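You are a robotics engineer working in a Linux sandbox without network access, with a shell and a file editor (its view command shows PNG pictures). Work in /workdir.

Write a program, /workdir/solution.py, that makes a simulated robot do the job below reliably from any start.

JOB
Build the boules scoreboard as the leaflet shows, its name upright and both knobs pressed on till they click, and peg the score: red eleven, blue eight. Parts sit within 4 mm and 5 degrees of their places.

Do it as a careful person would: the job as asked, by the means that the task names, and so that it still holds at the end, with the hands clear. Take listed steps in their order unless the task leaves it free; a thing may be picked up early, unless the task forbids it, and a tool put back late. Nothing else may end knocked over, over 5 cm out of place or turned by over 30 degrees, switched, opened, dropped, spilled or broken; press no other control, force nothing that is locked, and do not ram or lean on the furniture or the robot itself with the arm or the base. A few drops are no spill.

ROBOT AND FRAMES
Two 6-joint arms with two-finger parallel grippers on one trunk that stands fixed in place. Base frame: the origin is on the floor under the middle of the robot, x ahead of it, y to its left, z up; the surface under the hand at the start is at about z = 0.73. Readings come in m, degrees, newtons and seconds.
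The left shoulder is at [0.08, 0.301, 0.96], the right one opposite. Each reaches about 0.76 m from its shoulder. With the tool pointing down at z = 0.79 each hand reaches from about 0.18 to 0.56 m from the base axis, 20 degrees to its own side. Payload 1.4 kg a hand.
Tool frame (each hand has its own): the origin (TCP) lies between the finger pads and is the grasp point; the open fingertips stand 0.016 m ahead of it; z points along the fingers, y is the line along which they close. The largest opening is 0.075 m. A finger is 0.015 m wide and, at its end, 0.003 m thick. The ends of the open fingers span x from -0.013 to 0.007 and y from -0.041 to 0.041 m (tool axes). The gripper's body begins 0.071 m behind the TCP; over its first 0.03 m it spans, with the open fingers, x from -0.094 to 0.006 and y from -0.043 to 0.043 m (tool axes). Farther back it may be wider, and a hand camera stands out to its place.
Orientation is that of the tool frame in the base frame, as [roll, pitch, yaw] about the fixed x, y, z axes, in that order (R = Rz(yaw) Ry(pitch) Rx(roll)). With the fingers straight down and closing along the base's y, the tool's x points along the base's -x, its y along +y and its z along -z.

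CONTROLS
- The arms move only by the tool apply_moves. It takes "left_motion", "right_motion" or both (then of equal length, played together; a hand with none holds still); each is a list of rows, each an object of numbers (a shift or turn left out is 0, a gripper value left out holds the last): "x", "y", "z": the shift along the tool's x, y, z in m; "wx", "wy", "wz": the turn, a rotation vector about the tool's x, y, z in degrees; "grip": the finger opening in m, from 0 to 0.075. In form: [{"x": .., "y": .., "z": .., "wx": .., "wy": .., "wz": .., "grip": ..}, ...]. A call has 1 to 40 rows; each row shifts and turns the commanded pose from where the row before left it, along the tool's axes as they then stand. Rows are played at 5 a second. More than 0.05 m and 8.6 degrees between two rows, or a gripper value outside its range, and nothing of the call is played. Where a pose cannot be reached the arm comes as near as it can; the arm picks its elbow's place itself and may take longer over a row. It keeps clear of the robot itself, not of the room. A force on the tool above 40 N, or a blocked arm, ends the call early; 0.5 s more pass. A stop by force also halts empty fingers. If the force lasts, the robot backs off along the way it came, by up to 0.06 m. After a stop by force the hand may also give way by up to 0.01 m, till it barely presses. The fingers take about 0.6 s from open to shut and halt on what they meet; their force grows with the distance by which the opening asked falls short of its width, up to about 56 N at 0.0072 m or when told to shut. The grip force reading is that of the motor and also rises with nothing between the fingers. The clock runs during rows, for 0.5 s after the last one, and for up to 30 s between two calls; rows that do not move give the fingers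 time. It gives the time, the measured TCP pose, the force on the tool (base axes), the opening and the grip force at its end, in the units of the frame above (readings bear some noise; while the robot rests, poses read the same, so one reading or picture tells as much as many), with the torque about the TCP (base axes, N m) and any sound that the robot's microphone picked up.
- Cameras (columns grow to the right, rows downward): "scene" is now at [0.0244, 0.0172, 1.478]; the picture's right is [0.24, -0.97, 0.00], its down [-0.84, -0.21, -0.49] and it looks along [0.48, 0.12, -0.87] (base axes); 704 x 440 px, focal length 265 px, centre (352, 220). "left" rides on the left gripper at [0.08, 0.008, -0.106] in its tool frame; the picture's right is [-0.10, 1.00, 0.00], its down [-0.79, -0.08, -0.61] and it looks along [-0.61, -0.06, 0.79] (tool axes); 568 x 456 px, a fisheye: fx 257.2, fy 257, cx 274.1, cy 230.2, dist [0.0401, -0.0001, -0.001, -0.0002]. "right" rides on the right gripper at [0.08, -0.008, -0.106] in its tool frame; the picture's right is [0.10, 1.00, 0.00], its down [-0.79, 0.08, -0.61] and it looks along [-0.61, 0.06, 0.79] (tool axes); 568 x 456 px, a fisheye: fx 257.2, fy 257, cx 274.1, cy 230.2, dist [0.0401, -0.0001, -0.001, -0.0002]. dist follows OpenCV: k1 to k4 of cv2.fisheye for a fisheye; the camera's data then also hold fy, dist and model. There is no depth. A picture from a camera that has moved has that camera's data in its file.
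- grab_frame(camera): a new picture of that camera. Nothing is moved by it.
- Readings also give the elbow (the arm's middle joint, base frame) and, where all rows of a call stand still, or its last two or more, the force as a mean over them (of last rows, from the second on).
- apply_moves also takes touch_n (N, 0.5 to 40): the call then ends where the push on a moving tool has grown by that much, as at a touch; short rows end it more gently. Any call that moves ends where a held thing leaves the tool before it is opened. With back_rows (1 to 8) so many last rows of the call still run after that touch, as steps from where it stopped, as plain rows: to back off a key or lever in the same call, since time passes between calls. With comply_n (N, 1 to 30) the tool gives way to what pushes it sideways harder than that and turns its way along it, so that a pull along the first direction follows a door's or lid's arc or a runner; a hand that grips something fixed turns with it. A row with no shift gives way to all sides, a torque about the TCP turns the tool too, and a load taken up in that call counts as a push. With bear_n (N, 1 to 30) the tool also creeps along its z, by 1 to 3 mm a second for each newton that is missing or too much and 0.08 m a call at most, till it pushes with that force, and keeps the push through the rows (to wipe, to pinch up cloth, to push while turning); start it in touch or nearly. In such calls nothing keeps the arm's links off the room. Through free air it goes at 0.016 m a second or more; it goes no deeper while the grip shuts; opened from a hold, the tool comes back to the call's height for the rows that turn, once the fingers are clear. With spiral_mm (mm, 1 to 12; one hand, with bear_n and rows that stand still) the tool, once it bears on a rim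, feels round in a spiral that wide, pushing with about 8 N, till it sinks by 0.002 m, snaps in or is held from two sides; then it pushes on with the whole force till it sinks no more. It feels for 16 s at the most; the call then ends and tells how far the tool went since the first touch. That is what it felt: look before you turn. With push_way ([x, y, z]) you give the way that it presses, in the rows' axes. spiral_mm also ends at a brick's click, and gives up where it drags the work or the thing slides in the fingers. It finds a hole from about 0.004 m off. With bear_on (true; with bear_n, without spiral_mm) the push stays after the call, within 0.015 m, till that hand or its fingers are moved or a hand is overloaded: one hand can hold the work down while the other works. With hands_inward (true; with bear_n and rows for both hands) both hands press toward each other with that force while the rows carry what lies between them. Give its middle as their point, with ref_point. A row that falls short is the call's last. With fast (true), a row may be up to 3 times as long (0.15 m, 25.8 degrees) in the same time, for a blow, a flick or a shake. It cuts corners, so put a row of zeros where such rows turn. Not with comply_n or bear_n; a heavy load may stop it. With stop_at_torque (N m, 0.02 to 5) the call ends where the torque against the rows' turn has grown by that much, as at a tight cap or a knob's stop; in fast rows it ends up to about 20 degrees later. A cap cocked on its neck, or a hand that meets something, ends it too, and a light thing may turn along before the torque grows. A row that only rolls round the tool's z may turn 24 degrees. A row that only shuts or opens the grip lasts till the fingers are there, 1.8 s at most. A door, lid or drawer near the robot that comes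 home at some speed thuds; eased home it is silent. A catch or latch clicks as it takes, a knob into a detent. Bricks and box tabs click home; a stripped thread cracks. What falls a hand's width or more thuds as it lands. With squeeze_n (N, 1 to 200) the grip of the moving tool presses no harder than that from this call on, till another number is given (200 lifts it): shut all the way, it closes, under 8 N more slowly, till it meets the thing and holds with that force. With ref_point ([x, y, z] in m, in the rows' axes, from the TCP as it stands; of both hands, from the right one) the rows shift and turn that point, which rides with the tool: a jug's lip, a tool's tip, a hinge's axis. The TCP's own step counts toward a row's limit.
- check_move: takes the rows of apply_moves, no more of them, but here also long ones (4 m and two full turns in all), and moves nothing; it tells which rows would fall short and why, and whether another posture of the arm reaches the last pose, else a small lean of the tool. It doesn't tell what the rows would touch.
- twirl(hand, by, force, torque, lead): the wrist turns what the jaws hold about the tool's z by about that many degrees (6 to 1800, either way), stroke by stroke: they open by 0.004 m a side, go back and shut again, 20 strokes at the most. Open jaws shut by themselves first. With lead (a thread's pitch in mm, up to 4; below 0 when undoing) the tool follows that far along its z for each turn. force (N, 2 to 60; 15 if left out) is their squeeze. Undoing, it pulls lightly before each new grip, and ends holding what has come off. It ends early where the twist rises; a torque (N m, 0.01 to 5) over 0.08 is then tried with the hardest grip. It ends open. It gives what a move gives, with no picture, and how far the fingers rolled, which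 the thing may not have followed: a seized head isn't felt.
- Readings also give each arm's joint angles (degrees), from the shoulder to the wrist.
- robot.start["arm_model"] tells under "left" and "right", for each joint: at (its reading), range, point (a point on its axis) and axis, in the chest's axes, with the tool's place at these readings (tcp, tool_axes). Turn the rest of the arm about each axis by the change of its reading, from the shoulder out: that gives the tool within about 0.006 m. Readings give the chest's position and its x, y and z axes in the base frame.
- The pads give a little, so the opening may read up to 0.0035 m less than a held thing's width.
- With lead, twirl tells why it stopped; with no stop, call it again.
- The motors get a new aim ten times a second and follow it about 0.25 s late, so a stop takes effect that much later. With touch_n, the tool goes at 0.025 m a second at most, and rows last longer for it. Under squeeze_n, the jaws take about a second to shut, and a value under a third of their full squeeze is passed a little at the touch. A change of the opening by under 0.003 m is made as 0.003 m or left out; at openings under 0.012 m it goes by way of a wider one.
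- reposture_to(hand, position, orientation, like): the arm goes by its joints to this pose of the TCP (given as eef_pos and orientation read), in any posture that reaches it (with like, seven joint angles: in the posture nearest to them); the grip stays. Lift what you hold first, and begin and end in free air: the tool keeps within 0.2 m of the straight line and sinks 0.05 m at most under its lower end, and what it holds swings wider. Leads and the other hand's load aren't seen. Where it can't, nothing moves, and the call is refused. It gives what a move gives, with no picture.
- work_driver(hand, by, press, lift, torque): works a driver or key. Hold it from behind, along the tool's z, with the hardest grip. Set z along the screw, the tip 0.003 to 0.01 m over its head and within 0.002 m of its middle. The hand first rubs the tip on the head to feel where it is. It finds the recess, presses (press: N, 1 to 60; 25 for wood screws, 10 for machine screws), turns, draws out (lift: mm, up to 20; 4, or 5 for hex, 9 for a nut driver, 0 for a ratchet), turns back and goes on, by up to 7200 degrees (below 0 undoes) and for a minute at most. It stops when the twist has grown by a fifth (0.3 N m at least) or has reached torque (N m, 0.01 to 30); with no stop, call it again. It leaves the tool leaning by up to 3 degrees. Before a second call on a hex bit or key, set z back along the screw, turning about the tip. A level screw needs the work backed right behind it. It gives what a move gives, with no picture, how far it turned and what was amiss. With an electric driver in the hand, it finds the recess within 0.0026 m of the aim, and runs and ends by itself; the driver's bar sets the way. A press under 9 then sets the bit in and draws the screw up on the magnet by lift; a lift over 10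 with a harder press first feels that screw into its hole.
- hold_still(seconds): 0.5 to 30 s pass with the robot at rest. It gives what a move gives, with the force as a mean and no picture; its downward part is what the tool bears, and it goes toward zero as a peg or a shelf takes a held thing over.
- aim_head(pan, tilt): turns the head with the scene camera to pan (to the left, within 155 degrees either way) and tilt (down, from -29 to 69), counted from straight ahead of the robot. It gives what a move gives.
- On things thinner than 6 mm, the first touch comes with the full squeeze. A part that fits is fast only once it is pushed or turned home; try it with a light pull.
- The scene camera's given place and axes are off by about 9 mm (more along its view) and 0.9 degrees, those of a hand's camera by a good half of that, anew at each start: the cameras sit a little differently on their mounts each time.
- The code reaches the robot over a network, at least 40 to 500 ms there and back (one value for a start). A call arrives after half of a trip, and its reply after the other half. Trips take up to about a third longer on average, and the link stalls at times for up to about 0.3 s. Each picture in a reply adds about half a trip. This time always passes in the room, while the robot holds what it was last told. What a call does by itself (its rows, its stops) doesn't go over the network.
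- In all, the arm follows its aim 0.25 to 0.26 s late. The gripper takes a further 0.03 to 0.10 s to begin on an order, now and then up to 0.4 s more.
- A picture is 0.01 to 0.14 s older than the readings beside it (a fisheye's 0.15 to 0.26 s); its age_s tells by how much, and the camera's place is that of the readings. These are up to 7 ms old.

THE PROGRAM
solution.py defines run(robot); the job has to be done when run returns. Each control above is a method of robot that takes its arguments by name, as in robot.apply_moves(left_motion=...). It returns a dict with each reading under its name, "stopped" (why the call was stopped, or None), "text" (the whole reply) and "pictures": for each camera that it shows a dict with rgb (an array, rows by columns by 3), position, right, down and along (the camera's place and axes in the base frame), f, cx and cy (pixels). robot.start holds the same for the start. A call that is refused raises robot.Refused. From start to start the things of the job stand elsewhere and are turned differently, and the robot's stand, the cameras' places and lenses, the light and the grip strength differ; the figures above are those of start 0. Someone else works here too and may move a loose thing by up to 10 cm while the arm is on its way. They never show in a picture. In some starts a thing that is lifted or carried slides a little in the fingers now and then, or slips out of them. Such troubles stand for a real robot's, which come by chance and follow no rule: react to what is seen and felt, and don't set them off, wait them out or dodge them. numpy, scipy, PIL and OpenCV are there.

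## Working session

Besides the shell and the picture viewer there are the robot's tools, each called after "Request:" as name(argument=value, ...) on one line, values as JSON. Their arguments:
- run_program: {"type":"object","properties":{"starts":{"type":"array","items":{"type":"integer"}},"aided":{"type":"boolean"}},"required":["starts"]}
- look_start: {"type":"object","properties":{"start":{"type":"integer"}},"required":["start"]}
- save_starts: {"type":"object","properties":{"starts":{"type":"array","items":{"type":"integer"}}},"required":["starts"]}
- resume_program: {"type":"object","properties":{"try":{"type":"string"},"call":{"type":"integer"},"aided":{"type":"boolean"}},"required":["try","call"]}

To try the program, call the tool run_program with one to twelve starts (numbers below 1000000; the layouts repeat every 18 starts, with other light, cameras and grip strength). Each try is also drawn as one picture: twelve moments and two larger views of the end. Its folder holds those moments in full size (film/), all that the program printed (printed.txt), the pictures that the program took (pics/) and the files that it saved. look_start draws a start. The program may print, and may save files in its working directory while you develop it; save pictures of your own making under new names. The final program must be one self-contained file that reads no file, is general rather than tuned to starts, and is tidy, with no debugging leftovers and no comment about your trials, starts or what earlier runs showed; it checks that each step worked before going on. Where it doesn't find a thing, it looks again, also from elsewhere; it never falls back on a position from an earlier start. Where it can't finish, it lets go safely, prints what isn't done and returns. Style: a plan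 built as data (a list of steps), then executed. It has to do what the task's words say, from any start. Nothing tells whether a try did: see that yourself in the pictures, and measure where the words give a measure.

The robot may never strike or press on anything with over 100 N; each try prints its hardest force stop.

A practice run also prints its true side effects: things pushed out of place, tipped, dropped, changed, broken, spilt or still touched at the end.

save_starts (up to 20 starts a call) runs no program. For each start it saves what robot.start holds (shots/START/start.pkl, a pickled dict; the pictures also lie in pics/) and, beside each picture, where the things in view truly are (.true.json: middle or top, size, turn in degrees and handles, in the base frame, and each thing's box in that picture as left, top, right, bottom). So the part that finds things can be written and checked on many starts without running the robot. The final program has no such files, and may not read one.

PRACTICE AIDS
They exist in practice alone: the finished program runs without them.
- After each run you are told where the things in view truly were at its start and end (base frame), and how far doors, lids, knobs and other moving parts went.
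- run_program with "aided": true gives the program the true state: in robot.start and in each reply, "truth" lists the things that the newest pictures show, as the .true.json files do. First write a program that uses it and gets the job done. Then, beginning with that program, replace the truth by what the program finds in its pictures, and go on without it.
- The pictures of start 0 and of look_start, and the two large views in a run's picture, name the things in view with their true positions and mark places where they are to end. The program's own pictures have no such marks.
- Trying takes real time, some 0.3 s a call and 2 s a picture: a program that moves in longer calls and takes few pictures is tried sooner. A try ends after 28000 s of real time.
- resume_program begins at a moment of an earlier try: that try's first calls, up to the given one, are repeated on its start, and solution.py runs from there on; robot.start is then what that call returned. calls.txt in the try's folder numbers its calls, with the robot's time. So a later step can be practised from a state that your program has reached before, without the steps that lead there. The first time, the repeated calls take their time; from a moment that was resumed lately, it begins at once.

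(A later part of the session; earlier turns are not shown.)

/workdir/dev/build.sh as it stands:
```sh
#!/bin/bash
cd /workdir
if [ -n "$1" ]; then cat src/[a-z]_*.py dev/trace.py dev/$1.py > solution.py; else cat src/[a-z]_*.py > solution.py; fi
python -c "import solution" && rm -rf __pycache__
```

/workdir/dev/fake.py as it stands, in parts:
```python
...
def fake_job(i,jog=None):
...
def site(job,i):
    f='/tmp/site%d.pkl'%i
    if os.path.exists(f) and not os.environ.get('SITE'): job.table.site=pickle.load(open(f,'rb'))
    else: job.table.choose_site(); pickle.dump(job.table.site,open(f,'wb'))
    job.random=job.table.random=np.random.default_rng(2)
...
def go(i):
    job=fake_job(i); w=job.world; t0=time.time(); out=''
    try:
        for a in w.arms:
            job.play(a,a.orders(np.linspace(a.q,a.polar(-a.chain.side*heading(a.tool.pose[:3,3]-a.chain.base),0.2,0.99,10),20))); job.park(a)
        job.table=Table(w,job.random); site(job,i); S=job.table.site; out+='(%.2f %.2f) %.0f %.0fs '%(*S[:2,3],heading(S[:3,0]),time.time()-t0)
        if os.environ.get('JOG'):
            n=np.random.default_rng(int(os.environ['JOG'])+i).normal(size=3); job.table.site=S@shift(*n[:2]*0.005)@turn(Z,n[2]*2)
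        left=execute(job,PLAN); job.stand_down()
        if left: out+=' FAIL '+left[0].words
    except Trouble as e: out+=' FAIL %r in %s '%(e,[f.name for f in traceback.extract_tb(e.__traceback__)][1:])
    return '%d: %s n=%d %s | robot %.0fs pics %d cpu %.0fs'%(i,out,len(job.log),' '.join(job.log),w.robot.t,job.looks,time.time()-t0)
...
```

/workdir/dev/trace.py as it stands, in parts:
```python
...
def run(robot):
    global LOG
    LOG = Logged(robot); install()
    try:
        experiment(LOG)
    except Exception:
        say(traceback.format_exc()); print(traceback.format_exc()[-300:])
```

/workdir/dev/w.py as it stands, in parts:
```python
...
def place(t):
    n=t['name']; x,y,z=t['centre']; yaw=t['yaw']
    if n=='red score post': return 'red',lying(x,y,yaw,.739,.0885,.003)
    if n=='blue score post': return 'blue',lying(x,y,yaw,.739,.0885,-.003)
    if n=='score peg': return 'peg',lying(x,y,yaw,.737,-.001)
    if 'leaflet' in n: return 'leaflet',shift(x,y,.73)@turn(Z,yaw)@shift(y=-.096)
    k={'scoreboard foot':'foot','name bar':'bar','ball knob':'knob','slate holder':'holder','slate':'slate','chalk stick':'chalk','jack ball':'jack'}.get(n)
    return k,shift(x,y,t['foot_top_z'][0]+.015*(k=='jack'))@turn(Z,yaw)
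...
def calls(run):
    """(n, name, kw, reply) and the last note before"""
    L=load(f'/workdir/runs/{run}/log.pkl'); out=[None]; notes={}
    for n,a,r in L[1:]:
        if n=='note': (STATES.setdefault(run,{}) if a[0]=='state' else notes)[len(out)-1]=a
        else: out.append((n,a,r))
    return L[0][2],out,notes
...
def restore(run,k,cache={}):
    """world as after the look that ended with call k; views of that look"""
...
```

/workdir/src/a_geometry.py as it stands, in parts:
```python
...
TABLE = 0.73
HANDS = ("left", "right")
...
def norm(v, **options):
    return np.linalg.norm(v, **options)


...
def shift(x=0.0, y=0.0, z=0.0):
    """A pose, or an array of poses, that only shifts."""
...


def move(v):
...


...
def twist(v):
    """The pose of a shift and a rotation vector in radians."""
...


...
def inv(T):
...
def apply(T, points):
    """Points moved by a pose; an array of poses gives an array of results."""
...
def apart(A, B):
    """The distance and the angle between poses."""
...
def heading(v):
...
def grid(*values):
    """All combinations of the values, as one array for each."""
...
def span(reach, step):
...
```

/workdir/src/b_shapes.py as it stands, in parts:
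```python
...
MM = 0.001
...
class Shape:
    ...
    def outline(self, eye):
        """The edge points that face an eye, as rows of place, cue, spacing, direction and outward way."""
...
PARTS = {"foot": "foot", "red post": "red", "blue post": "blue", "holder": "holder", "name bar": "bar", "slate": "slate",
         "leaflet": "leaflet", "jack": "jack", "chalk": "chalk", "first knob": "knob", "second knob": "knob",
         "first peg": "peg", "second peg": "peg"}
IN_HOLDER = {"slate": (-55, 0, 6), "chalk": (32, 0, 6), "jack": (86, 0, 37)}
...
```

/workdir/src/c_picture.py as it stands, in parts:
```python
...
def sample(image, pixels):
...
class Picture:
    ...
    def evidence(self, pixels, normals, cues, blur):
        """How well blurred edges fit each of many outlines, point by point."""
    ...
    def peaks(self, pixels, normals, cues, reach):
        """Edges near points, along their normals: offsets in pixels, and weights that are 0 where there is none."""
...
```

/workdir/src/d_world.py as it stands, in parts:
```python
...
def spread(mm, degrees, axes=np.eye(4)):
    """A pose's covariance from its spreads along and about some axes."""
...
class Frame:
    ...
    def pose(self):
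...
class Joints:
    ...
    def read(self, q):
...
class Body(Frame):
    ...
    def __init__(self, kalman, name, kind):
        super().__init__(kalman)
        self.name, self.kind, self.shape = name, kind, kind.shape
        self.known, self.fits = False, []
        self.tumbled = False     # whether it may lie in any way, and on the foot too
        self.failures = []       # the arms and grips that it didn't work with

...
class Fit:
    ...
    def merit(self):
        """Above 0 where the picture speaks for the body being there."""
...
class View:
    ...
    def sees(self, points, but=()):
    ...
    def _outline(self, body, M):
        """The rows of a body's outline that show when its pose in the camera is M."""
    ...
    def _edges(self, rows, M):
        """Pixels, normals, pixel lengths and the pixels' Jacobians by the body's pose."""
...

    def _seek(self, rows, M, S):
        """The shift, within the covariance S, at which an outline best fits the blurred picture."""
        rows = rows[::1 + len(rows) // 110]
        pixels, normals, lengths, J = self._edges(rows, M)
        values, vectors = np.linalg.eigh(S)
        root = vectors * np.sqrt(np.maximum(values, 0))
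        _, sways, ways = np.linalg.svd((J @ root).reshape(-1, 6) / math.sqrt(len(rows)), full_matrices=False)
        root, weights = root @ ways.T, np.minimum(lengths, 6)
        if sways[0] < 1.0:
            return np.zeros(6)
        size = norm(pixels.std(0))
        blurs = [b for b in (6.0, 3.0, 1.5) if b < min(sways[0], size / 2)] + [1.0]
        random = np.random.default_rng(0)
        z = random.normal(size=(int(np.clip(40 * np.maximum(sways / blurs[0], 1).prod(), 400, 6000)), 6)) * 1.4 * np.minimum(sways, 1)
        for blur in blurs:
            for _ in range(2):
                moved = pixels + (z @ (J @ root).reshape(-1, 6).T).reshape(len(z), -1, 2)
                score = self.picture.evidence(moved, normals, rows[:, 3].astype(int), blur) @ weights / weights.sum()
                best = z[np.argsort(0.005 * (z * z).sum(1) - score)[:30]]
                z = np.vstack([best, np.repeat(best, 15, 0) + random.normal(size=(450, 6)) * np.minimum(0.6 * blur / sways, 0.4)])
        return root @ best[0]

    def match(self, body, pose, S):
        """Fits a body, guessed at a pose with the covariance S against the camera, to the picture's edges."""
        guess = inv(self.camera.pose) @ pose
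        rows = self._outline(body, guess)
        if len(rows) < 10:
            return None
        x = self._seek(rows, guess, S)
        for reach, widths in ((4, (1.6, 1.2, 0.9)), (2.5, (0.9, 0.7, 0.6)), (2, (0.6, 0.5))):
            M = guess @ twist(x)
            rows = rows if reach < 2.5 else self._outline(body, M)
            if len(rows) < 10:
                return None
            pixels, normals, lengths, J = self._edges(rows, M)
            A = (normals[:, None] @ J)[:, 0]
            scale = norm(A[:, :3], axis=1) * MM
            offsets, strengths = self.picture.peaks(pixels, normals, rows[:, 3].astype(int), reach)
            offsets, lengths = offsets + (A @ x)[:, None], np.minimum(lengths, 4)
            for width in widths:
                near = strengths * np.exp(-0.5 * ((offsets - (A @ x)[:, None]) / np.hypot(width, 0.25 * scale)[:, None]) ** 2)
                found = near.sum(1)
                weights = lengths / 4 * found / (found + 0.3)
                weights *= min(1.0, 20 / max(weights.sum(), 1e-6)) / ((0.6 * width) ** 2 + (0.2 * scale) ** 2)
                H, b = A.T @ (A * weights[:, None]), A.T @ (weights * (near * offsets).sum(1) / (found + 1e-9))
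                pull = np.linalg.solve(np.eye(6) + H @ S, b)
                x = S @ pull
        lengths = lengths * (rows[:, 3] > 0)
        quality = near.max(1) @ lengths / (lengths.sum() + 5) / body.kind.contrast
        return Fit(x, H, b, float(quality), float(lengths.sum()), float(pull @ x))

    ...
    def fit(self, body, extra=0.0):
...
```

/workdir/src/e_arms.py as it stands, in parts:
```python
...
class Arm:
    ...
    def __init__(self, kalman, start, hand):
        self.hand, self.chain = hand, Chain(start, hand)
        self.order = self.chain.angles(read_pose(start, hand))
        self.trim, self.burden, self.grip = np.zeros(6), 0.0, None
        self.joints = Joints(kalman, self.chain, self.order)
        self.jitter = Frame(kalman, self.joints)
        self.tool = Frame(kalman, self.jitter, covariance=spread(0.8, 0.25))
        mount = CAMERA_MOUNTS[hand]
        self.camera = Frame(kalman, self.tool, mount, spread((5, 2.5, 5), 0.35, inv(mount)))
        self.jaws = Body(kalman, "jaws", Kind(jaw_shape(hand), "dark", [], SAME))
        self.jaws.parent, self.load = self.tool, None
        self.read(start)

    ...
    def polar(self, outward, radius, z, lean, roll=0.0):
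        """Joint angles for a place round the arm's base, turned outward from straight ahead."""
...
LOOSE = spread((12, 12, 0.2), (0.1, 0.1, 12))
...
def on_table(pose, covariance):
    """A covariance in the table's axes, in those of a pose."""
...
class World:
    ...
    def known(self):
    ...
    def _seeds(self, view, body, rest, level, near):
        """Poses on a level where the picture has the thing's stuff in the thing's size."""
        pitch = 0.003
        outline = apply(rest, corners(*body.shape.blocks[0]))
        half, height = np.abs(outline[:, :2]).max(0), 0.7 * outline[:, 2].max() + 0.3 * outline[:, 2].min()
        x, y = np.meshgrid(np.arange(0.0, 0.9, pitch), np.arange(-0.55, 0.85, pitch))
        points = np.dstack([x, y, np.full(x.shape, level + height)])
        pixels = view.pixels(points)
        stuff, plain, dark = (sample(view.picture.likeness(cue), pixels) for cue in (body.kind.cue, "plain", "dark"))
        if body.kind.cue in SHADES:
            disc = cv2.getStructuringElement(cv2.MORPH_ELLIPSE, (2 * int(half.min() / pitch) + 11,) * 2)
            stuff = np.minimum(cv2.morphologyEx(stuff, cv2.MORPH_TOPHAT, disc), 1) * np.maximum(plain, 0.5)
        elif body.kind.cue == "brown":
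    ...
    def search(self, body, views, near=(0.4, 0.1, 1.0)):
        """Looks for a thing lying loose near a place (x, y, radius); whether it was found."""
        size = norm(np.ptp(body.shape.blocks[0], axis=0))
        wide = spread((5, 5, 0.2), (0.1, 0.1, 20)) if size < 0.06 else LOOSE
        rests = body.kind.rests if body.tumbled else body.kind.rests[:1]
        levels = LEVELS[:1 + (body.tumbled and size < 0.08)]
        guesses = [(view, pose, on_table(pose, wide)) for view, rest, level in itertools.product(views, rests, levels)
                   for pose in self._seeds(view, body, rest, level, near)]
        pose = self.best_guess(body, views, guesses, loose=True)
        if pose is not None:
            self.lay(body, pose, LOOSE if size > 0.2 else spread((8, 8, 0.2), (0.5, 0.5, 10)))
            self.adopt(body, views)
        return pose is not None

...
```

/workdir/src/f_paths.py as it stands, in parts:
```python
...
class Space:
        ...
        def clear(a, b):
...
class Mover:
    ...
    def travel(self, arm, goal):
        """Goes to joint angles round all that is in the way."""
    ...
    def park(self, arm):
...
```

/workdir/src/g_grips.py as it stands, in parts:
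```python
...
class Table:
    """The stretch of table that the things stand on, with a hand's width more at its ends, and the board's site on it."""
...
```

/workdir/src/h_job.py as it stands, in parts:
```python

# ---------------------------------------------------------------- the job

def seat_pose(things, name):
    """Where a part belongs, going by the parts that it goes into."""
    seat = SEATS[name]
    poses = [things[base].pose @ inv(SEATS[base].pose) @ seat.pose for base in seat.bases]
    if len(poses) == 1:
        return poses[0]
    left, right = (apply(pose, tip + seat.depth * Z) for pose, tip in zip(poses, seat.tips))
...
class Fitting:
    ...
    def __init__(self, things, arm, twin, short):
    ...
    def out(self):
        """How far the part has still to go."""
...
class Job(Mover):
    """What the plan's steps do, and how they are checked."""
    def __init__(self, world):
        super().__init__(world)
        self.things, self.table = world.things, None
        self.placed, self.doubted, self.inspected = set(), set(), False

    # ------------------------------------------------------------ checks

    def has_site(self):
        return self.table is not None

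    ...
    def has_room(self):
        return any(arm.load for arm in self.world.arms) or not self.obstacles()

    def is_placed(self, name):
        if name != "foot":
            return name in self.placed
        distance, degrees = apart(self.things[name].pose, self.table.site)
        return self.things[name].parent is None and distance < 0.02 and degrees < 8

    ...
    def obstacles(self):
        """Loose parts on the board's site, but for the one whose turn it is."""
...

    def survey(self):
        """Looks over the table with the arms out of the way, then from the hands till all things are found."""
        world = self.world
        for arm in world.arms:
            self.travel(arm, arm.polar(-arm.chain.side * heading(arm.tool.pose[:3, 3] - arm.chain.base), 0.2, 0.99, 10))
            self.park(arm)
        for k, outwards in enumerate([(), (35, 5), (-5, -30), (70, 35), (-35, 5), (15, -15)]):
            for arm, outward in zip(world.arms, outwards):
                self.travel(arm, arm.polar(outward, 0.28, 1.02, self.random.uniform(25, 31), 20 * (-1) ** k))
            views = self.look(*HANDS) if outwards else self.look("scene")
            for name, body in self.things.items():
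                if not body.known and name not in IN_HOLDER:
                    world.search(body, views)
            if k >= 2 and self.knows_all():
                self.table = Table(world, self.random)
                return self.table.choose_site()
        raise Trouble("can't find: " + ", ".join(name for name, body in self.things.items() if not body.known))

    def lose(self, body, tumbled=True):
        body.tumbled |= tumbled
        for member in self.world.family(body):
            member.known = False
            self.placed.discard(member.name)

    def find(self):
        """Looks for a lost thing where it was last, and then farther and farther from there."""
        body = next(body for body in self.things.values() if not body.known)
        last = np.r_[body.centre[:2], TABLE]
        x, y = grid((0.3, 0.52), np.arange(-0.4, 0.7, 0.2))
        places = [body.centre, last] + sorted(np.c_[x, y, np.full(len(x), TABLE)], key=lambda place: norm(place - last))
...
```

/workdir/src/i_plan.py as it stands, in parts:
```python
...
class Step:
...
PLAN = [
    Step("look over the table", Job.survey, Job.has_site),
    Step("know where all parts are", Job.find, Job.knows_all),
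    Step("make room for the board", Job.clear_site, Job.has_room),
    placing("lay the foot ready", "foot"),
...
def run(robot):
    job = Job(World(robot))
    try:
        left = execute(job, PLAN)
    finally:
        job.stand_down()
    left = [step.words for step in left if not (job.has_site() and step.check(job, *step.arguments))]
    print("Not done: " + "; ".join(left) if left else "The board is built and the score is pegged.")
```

View /workdir/pics/a.png

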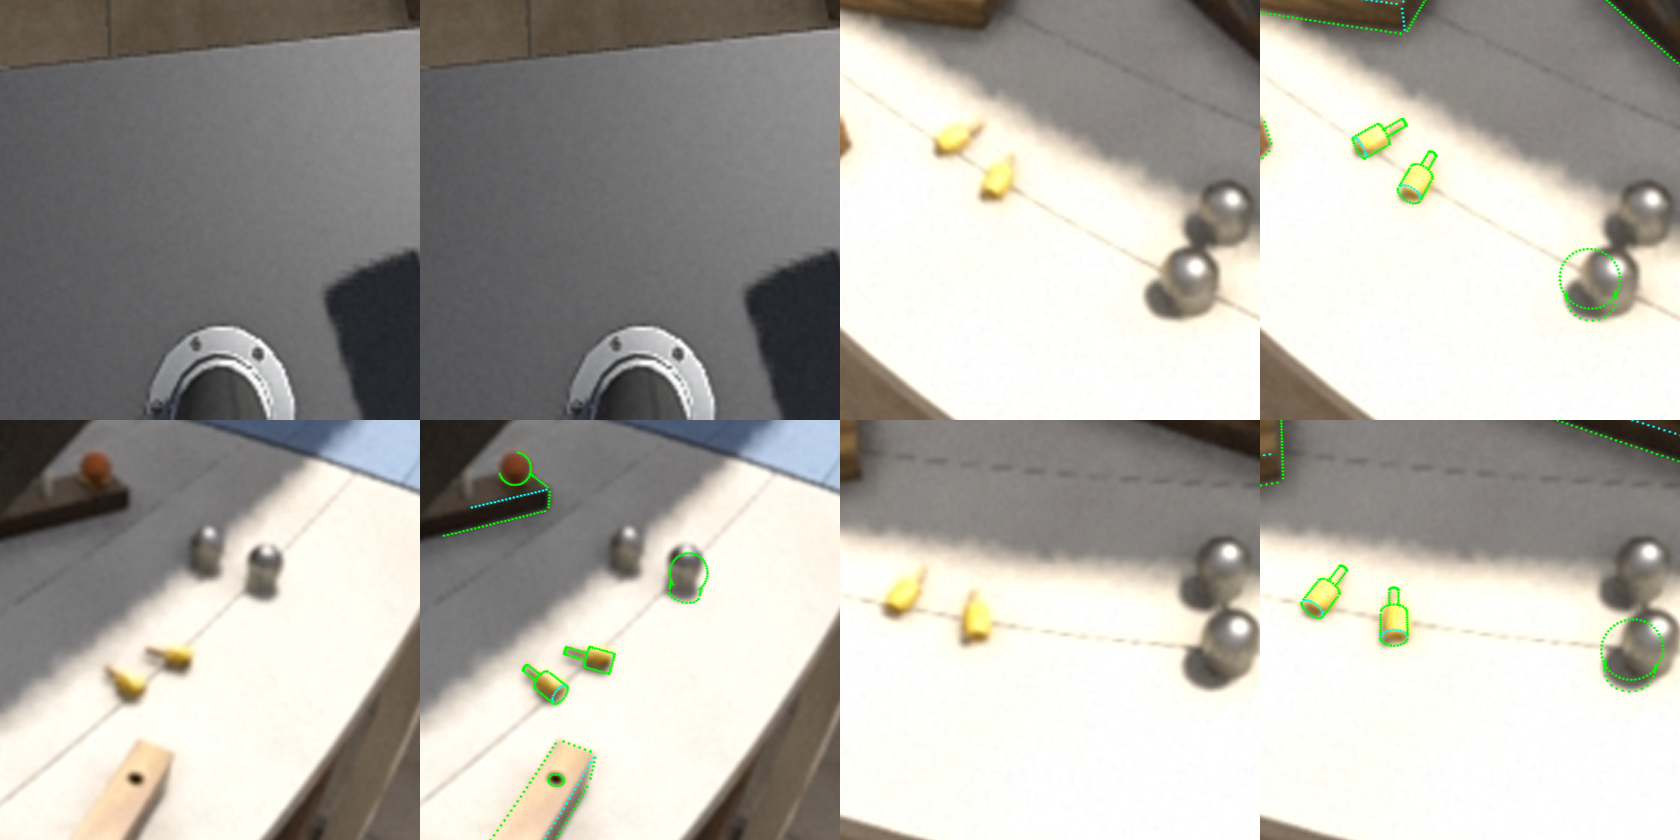

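```bash
cd /workdir/dev && cat > u7.py <<'E'
"""candidates of the search, true and false"""
from w import *
from multiprocessing import Pool
def truths(i):
    T=survey(i%18)[2]; out={}
    for t in T:
        k,p=place(t); out.setdefault(k,[]).append(p)
    return out
def one(run):
    i=int(run.split('start')[1]); st,C,N=calls(run); TT=truths(i); lines=[]
    ks=[k for k in N if N[k][0]=='look'][:3]
    for k in ks:
        w,V=restore(run,k); w.whites={}
        big=[n for n in ('foot','holder','name bar') if w.things[n].known]
        off=np.mean([w.things[n].pose[:3,3]-TT[PARTS[n]][0][:3,3] for n in big],0)
        for n in w.things:
            if 'knob' in n or 'peg' in n: w.things[n].known=False
        line='%s:%d'%(run[4:],k)
        for n in sys.argv[1].split(','):
            b=w.things[n]; was=b.known; b.known=False; FOUND.clear(); adopt=w.adopt; w.adopt=lambda *a:None; P=b.rel
            w.search(b,V); w.adopt=adopt; b.rel=P; b.known=was
            true=TT.get(PARTS[n],[]); best=[(-9,0)]*len(true); false=[]
            for m,p in FOUND:
                d=[norm(apply(p,b.shape.middle)-off-apply(t,b.shape.middle)) for t in true] or [0]; j=int(np.argmin(d))
                if d[j]<0.02+0.03*(n=='leaflet') and true: best[j]=max(best[j],(m,d[j]))
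                else: false.append((m,p[:2,3]))
            line+=' | %s '%n[-4:]+' '.join('%.1f(%.0f)'%(m,d*1e3) if m>-9 else '-' if any(v.sees(apply(t,b.shape.middle)[None],[b])[0] for v in V) else 'hid' for (m,d),t in zip(best,true))
            if false: m,p=max(false,key=lambda f:f[0]); line+=' F%.1f'%m if m>0 else ''
        lines.append(line)
    return '\n'.join(lines)
FOUND=[]
import builtins
_max=max
def max(*a,**k):
    if 'default' in k and sys._getframe(1).f_code.co_name=='best_guess': FOUND.extend(a[0])
    return _max(*a,**k)
import w as W; W.max=max
if __name__=='__main__':
    for o in Pool(2).imap(one,sys.argv[2:] or [d[14:] for d in sorted(glob.glob('/workdir/runs/015_*'))]): print(o,flush=True)
E
time python u7.py "first knob,first peg,leaflet"
```

```text
start18:6 | knob - - F3.9 |  peg - - F2.8 | flet -
start18:11 | knob 5.6(2) - F0.1 |  peg hid 2.3(4) | flet 13.6(2)
start19:6 | knob - - F4.1 |  peg - - F2.7 | flet  F5.9
start19:11 | knob - 5.7(1) F0.2 |  peg 2.0(1) 3.5(2) | flet  F13.4
start19:16 | knob 9.1(1) 10.8(2) |  peg 6.2(1) 4.8(1) | flet  F13.4
start21:6 | knob - - F3.2 |  peg - - F2.1 | flet - F6.3
start21:11 | knob 5.5(3) 5.3(2) |  peg 2.8(2) 2.5(0) | flet -
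start22:6 | knob - - F4.9 |  peg - - F2.5 | flet -
start22:11 | knob 4.4(4) hid |  peg 2.1(2) hid | flet hid
start23:6 | knob - - F3.5 |  peg - - F1.6 | flet - F10.3
start23:11 | knob 5.3(2) 4.6(4) F0.1 |  peg 1.2(5) 0.9(3) | flet 13.0(5)
start23:16 | knob 10.2(2) 4.8(4) |  peg 2.9(3) 2.8(2) | flet -
start25:6 | knob - - F2.1 |  peg - - F1.8 | flet - F4.0
start25:11 | knob -0.0(6) 0.7(11) |  peg 0.7(2) 0.7(2) | flet 15.0(7)
start25:16 | knob 2.2(4) 3.1(9) |  peg 0.2(3) 1.1(1) | flet 11.2(6)
start26:6 | knob - - F4.4 |  peg - hid F2.1 | flet - F4.4
start26:11 | knob hid 3.5(1) |  peg 1.8(2) hid | flet 2.4(32)
start26:16 | knob 8.4(2) 10.4(2) F0.1 |  peg 4.4(2) hid | flet -
start28:6 | knob - - F3.6 |  peg - - F2.1 | flet -
start28:11 | knob 4.7(1) 5.5(1) |  peg 3.2(2) 3.0(2) | flet 14.3(3)
start28:16 | knob 11.1(2) 8.6(2) |  peg 5.5(2) 4.7(2) | flet -
start29:6 | knob - - F3.6 |  peg - - F2.5 | flet - F7.1
start31:6 | knob - - F3.9 |  peg - - F2.1 | flet - F6.6
start31:11 | knob 4.7(2) 5.5(1) F1.0 |  peg 2.3(1) 2.8(1) | flet 15.5(4)
start31:16 | knob 10.0(3) 10.3(1) F1.2 |  peg 3.8(2) 5.0(1) | flet 13.4(4)
start33:6 | knob - - F4.1 |  peg - - F2.3 | flet -
start33:11 | knob - 5.8(1) |  peg 2.1(2) 2.9(2) | flet 14.9(0)
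start33:16 | knob 7.1(2) 9.4(1) |  peg 4.7(1) 1.1(3) | flet 13.7(1)
start35:6 | knob - - F4.8 |  peg - - F2.1 | flet - F6.7
start35:11 | knob hid hid F0.8 |  peg 3.2(1) hid | flet 14.7(3)
start35:16 | knob 4.1(3) 7.5(2) F0.2 |  peg 5.9(1) 1.7(3) | flet 14.0(4)
numpy/_core/fromnumeric.py:3860: RuntimeWarning: Mean of empty slice.
  return _methods._mean(a, axis=axis, dtype=dtype,
numpy/_core/_methods.py:144: RuntimeWarning: invalid value encountered in scalar divide
  ret = ret.dtype.type(ret / rcount)
numpy/_core/fromnumeric.py:3860: RuntimeWarning: Mean of empty slice.
  return _methods._mean(a, axis=axis, dtype=dtype,
numpy/_core/_methods.py:144: RuntimeWarning: invalid value encountered in scalar divide
  ret = ret.dtype.type(ret / rcount)

real	0m42.338s
user	1m14.498s
sys	0m0.877s
```

```bash
cd /workdir/dev && cat > u8.py <<'E'
from w import *
T=[place(t) for t in survey(7)[2]]
for k in (11,16):
    w,V=restore('015_start25',k); b=w.things['first knob']; w.things['second knob'].known=False
    off=np.mean([w.things[n].pose[:3,3]-[p for kk,p in T if kk==PARTS[n]][0][:3,3] for n in ('foot','holder','name bar')],0)
    for p in [move(off*(1,1,0))@p for kk,p in T if kk=='knob']:
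        for v in V:
            res=[]
            for dx,dy in zip(*grid(span(12,3),span(12,3))):
                P=shift(dx*MM,dy*MM)@p; b.rel=P; f=v.match(b,P,on_table(P,spread((1,1,.2),.1)))
                if f:
                    e=((P@twist(f.shift))[:2,3]-p[:2,3])*1e3
                    rows=v._outline(b,inv(v.camera.pose)@P@twist(f.shift)); px,n,l,J=v._edges(rows,inv(v.camera.pose)@P@twist(f.shift)); wt=np.minimum(l,6)
                    ev=[float(v.picture.evidence(px[None],n,rows[:,3].astype(int),bl)[0]@wt/wt.sum()) for bl in (3,1.5,1)]
                    res.append((round(f.quality,2),e.round().tolist(),np.round(ev,2).tolist()))
            if res:
                res.sort(reverse=True); out=[]
                for r in res:
                    if all(norm(np.subtract(r[1],o[1]))>4 for o in out): out.append(r)
                print(k,v.camera is w.cameras['left'] and 'L' or 'R',p[:2,3].round(3),out[:3])
E
python u8.py
```

```text
11 R [ 0.437 -0.204] [(0.69, [3.0, -1.0], [0.49, 0.42, 0.4]), (0.45, [-3.0, -4.0], [0.68, 0.5, 0.4]), (0.44, [9.0, -0.0], [0.32, 0.31, 0.27])]
11 R [ 0.486 -0.196] [(0.73, [5.0, -1.0], [0.14, 0.24, 0.27]), (0.45, [-4.0, -4.0], [0.22, 0.11, 0.1]), (0.44, [-10.0, -1.0], [0.43, 0.33, 0.28])]
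16 L [ 0.436 -0.204] [(0.82, [5.0, -4.0], [0.95, 0.88, 0.81]), (0.73, [1.0, 5.0], [0.98, 0.92, 0.84]), (0.7, [3.0, -0.0], [0.97, 0.91, 0.84])]
16 R [ 0.436 -0.204] [(0.83, [4.0, -2.0], [0.47, 0.49, 0.49]), (0.52, [-2.0, -1.0], [0.67, 0.56, 0.49]), (0.46, [-2.0, 7.0], [0.66, 0.5, 0.44])]
16 L [ 0.485 -0.196] [(0.82, [1.0, 6.0], [0.64, 0.65, 0.6]), (0.71, [4.0, 0.0], [0.58, 0.6, 0.57]), (0.59, [6.0, -5.0], [0.49, 0.55, 0.52])]
16 R [ 0.485 -0.196] [(0.59, [6.0, -2.0], [0.23, 0.24, 0.25]), (0.44, [-10.0, -2.0], [0.42, 0.27, 0.2]), (0.42, [-0.0, 9.0], [0.63, 0.49, 0.4])]
```

```bash
cd /workdir && python - <<'E'
p='src/d_world.py'; s=open(p).read()
a=s.index('    def _seek('); b=s.index('        for reach, widths in (')
s=s[:a]+'''    def _seek(self, rows, M, S, rivals):
        """The shifts, within the covariance S, at which an outline best fits the blurred picture: up to so many, well apart."""
        rows = rows[::1 + len(rows) // 110]
        pixels, normals, lengths, J = self._edges(rows, M)
        values, vectors = np.linalg.eigh(S)
        root = vectors * np.sqrt(np.maximum(values, 0))
        _, sways, ways = np.linalg.svd((J @ root).reshape(-1, 6) / math.sqrt(len(rows)), full_matrices=False)
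        root, weights = root @ ways.T, np.minimum(lengths, 6)
        if sways[0] < 1.0:
            return [np.zeros(6)]
        size = norm(pixels.std(0))
        blurs = [b for b in (6.0, 3.0, 1.5) if b < min(sways[0], size / (2 if rivals == 1 else 8))] + [1.0]
        random = np.random.default_rng(0)
        z = random.normal(size=(int(np.clip(40 * np.maximum(sways / blurs[0], 1).prod(), 400, 6000 / rivals)), 6)) * 1.4 * np.minimum(sways, 1)
        for blur in np.repeat(blurs, 2):
            moved = pixels + (z @ (J @ root).reshape(-1, 6).T).reshape(len(z), -1, 2)
            score = self.picture.evidence(moved, normals, rows[:, 3].astype(int), blur) @ weights / weights.sum()
            ranks, centres, groups = np.argsort(0.005 * (z * z).sum(1) - score), moved.mean(1), []
            while len(ranks) and len(groups) < rivals:
                near = (norm(centres[ranks] - centres[ranks[0]], axis=1) < size / 4) | (rivals == 1)
                groups, ranks = groups + [z[ranks[near][:30 // rivals]]], ranks[~near]
            best = np.vstack(groups)
            z = np.vstack([best, np.repeat(best, 15, 0) + random.normal(size=(15 * len(best), 6)) * np.minimum(0.6 * blur / sways, 0.4)])
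        return [root @ group[0] for group in groups]

    def match(self, body, pose, S):
        """Fits a body, guessed at a pose with the covariance S against the camera; steel is easily mistaken for its shadow."""
        guess = inv(self.camera.pose) @ pose
        rows = self._outline(body, guess)
        starts = self._seek(rows, guess, S, 4 if body.kind.cue == "steel" else 1) if len(rows) >= 10 else []
        fits = filter(None, (self._refine(body, guess, S, x) for x in starts))
        return max(fits, key=lambda fit: fit.quality - 0.005 * fit.surprise, default=None)

    def _refine(self, body, guess, S, x):
        """Draws an outline, from a shift, onto the nearest edges."""
'''+s[b:]
s=s.replace('''            rows = rows if reach < 2.5 else self._outline(body, M)
            if len(rows) < 10:''','''            rows = self._outline(body, M)
            if len(rows) < 10:''')
open(p,'w').write(s)
E
grep -n "for reach, widths" -A5 src/d_world.py; cd dev; sed -i 's/\[:3\]$/[1:3]/' u7.py; time python u7.py "first knob" 2>&1 | tr '\n' ';'
```

```text
232:        for reach, widths in ((4, (1.6, 1.2, 0.9)), (2.5, (0.9, 0.7, 0.6)), (2, (0.6, 0.5))):
233-            M = guess @ twist(x)
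234-            rows = self._outline(body, M)
235-            if len(rows) < 10:
236-                return None
237-            pixels, normals, lengths, J = self._edges(rows, M)
start18:11 | knob 1.0(14) - F0.7;start19:11 | knob 1.0(15) 5.6(1) F0.2;start19:16 | knob 9.1(1) 10.8(2);start21:11 | knob 5.5(3) 5.3(2);start22:11 | knob 4.5(4) hid F0.2;start23:11 | knob 5.3(2) 4.6(4) F0.3;start23:16 | knob 10.2(2) 4.7(4);start25:11 | knob 2.8(3) 3.1(4);start25:16 | knob 5.9(4) 3.2(9);start26:11 | knob hid 3.7(1);start26:16 | knob 8.4(3) 10.3(1) F0.1;start28:11 | knob 4.6(1) 5.5(1);start28:16 | knob 11.1(2) 8.5(2);;start31:11 | knob 4.7(2) 1.2(12) F1.0;start31:16 | knob 9.9(3) 10.1(1) F1.3;start33:11 | knob - 5.8(1);start33:16 | knob 7.0(2) 9.5(1);start35:11 | knob hid hid F0.8;start35:16 | knob 4.1(3) 7.5(2) F0.1;
real	0m16.463s
user	0m29.237s
sys	0m0.418s
```

```bash
cd /workdir && python - <<'E'
p='src/e_arms.py'; s=open(p).read()
s=s.replace('''        half, height = np.abs(outline[:, :2]).max(0), 0.7 * outline[:, 2].max() + 0.3 * outline[:, 2].min()''','''        half = np.abs(outline[:, :2]).max(0)
        height = np.interp(0.7 if half.max() > 0.02 else 0.45, (0, 1), (outline[:, 2].min(), outline[:, 2].max()))''')
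s=s.replace("wide = spread((5, 5, 0.2), (0.1, 0.1, 20)) if size < 0.06 else LOOSE","wide = spread((7, 7, 0.2), (0.1, 0.1, 20)) if size < 0.06 else LOOSE")
open(p,'w').write(s)
E
cd dev; time python u7.py "first knob,first peg" 2>&1 | tr '\n' ';' | sed 's/start//g; s/ | knob//g; s/ |  peg/ |/g'
```

```text
18:11 5.6(1) 5.3(1) | hid 2.2(4);19:11 3.8(1) 5.6(1) F0.3 | 2.1(1) 3.6(2);19:16 9.1(1) 10.8(3) F1.6 | 6.2(1) 4.9(0);21:11 5.5(3) 5.3(2) F1.0 | 2.8(2) 2.6(0);22:11 4.4(4) hid F0.3 | 2.0(2) hid;23:11 5.3(2) 4.7(4) F1.2 | 1.3(4) 1.2(2);23:16 10.2(2) 4.7(4) | 3.0(3) 2.8(3);25:11 2.8(3) 3.0(5) | 0.7(3) 0.7(2);25:16 7.2(6) 3.3(6) | 0.2(3) 1.1(1);26:11 hid 3.7(1) | 1.7(3) hid;26:16 8.4(3) 10.4(3) F0.1 | 4.4(1) hid;28:11 4.6(1) 5.5(1) | 2.9(2) 3.0(2);28:16 11.1(2) 8.6(2) | 5.5(2) 4.6(1);;31:11 4.7(2) 5.6(1) F1.0 | 2.3(1) 2.8(1);31:16 10.1(4) 10.1(1) F1.3 | 3.6(2) 5.0(1);33:11 3.4(1) 5.8(1) | 2.1(2) 2.9(2);33:16 7.2(2) 9.4(1) | 4.7(1) 1.2(3);35:11 hid hid F1.0 | 3.3(1) hid;35:16 4.1(3) 7.5(1) F1.1 | 5.9(1) 1.7(3);
real	0m29.294s
user	0m50.442s
sys	0m0.443s
```

```bash
cd /workdir/dev && cat > u9.py <<'E'
from w import *
from collections import defaultdict
R=defaultdict(list)
for run in [d[14:] for d in sorted(glob.glob('/workdir/runs/015_*'))]+['013_start2','013_start9','012_start6']:
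    st,C,N=calls(run)
    for k in [k for k in N if N[k][0]=='look'][1:40:1 if run[2]=='5' else 4]:
        w,V=restore(run,k)
        for v in V:
            for b in w.known():
                if b.name in('leaflet',) or 'knob' in b.name: continue
                f=v.match(b,b.pose,spread(.5,.3))
                if not f or f.quality<0.3 or f.length<40: continue
                M=inv(v.camera.pose)@b.pose@twist(f.shift); rows=v._outline(b,M); rows=rows[rows[:,3]>1]
                if len(rows)<5: continue
                px,n,l,J=v._edges(rows,M); o,s=v.picture.peaks(px,n,rows[:,3].astype(int),2.5)
                j=(s*np.exp(-0.5*(o/1.5)**2)).argmax(1); a=np.arange(len(j)); ok=s[a,j]>0.3
                outside=sample(v.picture.rgb,(px+3*n)[None])[0].min(1)
                for oo,ou,kk in zip(o[a,j],outside,ok):
                    if kk: R[(b.kind.cue,int(np.digitize(ou,[150,200,235,248])))].append(oo)
for c in sorted({c for c,_ in R}): print(c,' '.join('%5.2f±%.2f(%d)'%(np.median(R[c,k]),np.std(R[c,k]),len(R[c,k])) if len(R[c,k])>15 else '-' for k in range(5)))
E
python u9.py
```

```text
blue -0.00±0.51(4588) -0.04±0.46(1273) -0.07±0.53(163) -0.17±0.37(21) -
brown -0.14±0.28(3202) -0.07±0.23(1008) -0.07±0.22(20) - -
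dark -0.06±0.46(2122) -0.13±0.24(1126) -0.13±0.12(90) - -
orange -0.01±0.39(995) -0.11±0.28(249) -0.17±0.28(23) - -
red -0.05±0.43(4615) -0.06±0.45(1616) -0.10±0.48(208) -0.08±0.34(54) -
white  0.04±0.44(1016) -0.18±0.49(217) - - -
wood -0.09±0.51(8017) -0.05±0.33(2735) -0.02±0.36(683)  0.11±0.18(133) -
yellow -0.06±0.64(2117) -0.30±0.58(1450) -0.16±0.73(331) -0.35±0.59(129) -
```

```bash
cd /workdir && python - <<'E'
p='src/h_job.py'; s=open(p).read()
a=s.index('    def survey(self):'); b=s.index('    def lose(')
s=s[:a]+'''    def survey(self):
        """Looks over the table with the arms out of the way, then from the hands; what no hand saw clearly counts as not found."""
        world, sure = self.world, set()
        loose = [body for name, body in self.things.items() if name not in IN_HOLDER]
        for arm in world.arms:
            self.travel(arm, arm.polar(-arm.chain.side * heading(arm.tool.pose[:3, 3] - arm.chain.base), 0.2, 0.99, 10))
            self.park(arm)
        views = self.look("scene")
        for body in loose:
            world.search(body, views)
        for k, (outwards, lean) in enumerate(SURVEY):
            for arm, outward in sorted(zip(world.arms, outwards), key=lambda pair: -pair[1]):
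                self.travel(arm, arm.polar(outward, 0.28, 1.02, lean, 20 * (-1) ** (k + 1)))
            views = self.look(*HANDS)
            sure = {body for body in loose if body.known and world.merit(body) > (-0.5 if body in sure else CLEARLY)}
            for body in set(loose) - sure:
                self.lose(body, tumbled=False)
            sure |= {body for body in loose if body not in sure and world.search(body, views) and world.merit(body) > CLEARLY}
            if k >= 2 and len(sure) == len(loose):
                break
        for body in set(loose) - sure:
            self.lose(body, tumbled=False)
        self.surveyed = True

    def choose_site(self):
        self.table = Table(self.world, self.random)
        self.table.choose_site()

'''+s[b:]
s=s.replace('''        self.placed, self.doubted, self.inspected = set(), set(), False
''','''        self.placed, self.doubted = set(), set()
        self.surveyed = self.inspected = False
''')
s=s.replace('''    def has_site(self):''','''    def is_surveyed(self):
        return self.surveyed

    def has_site(self):''')
s=s.replace('''        return any(arm.load for arm in self.world.arms) or not self.obstacles()''','''        return self.has_site() and (any(arm.load for arm in self.world.arms) or not self.obstacles())''')
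s=s.replace('''        if name != "foot":
            return name in self.placed
''','''        if name != "foot" or not self.has_site():
            return name in self.placed
''')
s=s.replace('''# ---------------------------------------------------------------- the job

''','''# ---------------------------------------------------------------- the job

# Looks over the table: how far each arm is turned outward, and how far the hands lean.
SURVEY = [((35, 5), 28), ((-5, -30), 28), ((-35, 10), 0), ((10, -35), 0), ((70, 35), 25), ((35, -5), 5)]
CLEARLY = 2.0            # the merit of a thing that is seen beyond doubt


''')
open(p,'w').write(s)
p='src/i_plan.py'; s=open(p).read()
s=s.replace('''    Step("look over the table", Job.survey, Job.has_site),
    Step("know where all parts are", Job.find, Job.knows_all),
''','''    Step("look over the table", Job.survey, Job.is_surveyed),
    Step("know where all parts are", Job.find, Job.knows_all),
    Step("choose the board's site", Job.choose_site, Job.has_site),
''')
s=s.replace("if not (job.has_site() and step.check(job, *step.arguments))]","if not step.check(job, *step.arguments)]")
open(p,'w').write(s)
p='src/d_world.py'; s=open(p).read()
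s=s.replace('''        super().__init__(kalman)
        self.name, self.kind''','''        super().__init__(kalman, rel=shift(0.35, 0.0, TABLE))
        self.name, self.kind''')
open(p,'w').write(s)
p='src/e_arms.py'; s=open(p).read()
s=s.replace('''        self.jaws.parent, self.load = self.tool, None
''','''        self.jaws.parent, self.jaws.rel, self.load = self.tool, np.eye(4), None
''')
open(p,'w').write(s)
p='dev/fake.py'; s=open(p).read()
s=s.replace("job.table=Table(w,job.random); site(job,i)","job.surveyed=True; job.table=Table(w,job.random); site(job,i)")
open(p,'w').write(s)
E
cd dev; python - <<'E'
from fake import *
for i in (0,5,8):
    job=fake_job(i); w=job.world; w.search=lambda *a:False; job.lose=lambda *a,**k:None
    look=job.look; job.look=lambda *c,**k:(print([ (a.tool.pose[:3,3].round(2).tolist()) for a in w.arms],round(w.robot.t)),[])[1]
    job.survey()
E
```

```text
[[0.09, 0.5, 0.99], [0.09, -0.5, 0.99]] 12
[[0.29, 0.46, 1.02], [0.34, -0.32, 1.02]] 20
[[0.34, 0.28, 1.02], [0.3, -0.16, 1.02]] 27
[[0.29, 0.14, 1.02], [0.34, -0.35, 1.02]] 32
[[0.34, 0.35, 1.02], [0.29, -0.14, 1.02]] 37
[[0.16, 0.56, 1.02], [0.29, -0.46, 1.02]] 47
[[0.29, 0.46, 1.02], [0.34, -0.28, 1.02]] 54
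[[0.09, 0.5, 0.99], [0.09, -0.5, 0.99]] 17
[[0.29, 0.46, 1.02], [0.34, -0.32, 1.02]] 26
[[0.34, 0.28, 1.02], [0.3, -0.16, 1.02]] 32
[[0.29, 0.14, 1.02], [0.34, -0.35, 1.02]] 37
[[0.34, 0.35, 1.02], [0.29, -0.14, 1.02]] 42
[[0.16, 0.56, 1.02], [0.29, -0.46, 1.02]] 52
[[0.29, 0.46, 1.02], [0.34, -0.28, 1.02]] 59
[[0.09, 0.5, 0.99], [0.09, -0.5, 0.99]] 14
[[0.29, 0.46, 1.02], [0.34, -0.32, 1.02]] 22
[[0.34, 0.28, 1.02], [0.3, -0.16, 1.02]] 29
[[0.29, 0.14, 1.02], [0.34, -0.35, 1.02]] 34
[[0.34, 0.35, 1.02], [0.29, -0.14, 1.02]] 39
[[0.16, 0.56, 1.02], [0.29, -0.46, 1.02]] 49
[[0.29, 0.46, 1.02], [0.34, -0.28, 1.02]] 56
```

```bash
cd /workdir && dev/build.sh x1 && rm -rf runs/00[1-9]_*/pics runs/01[0-4]_*/pics; (while true; do echo $(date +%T) $(free -m | awk '/Mem/{print $3}'); sleep 60; done > /tmp/mem.txt 2>&1 &)
```

```text
(no output)
```

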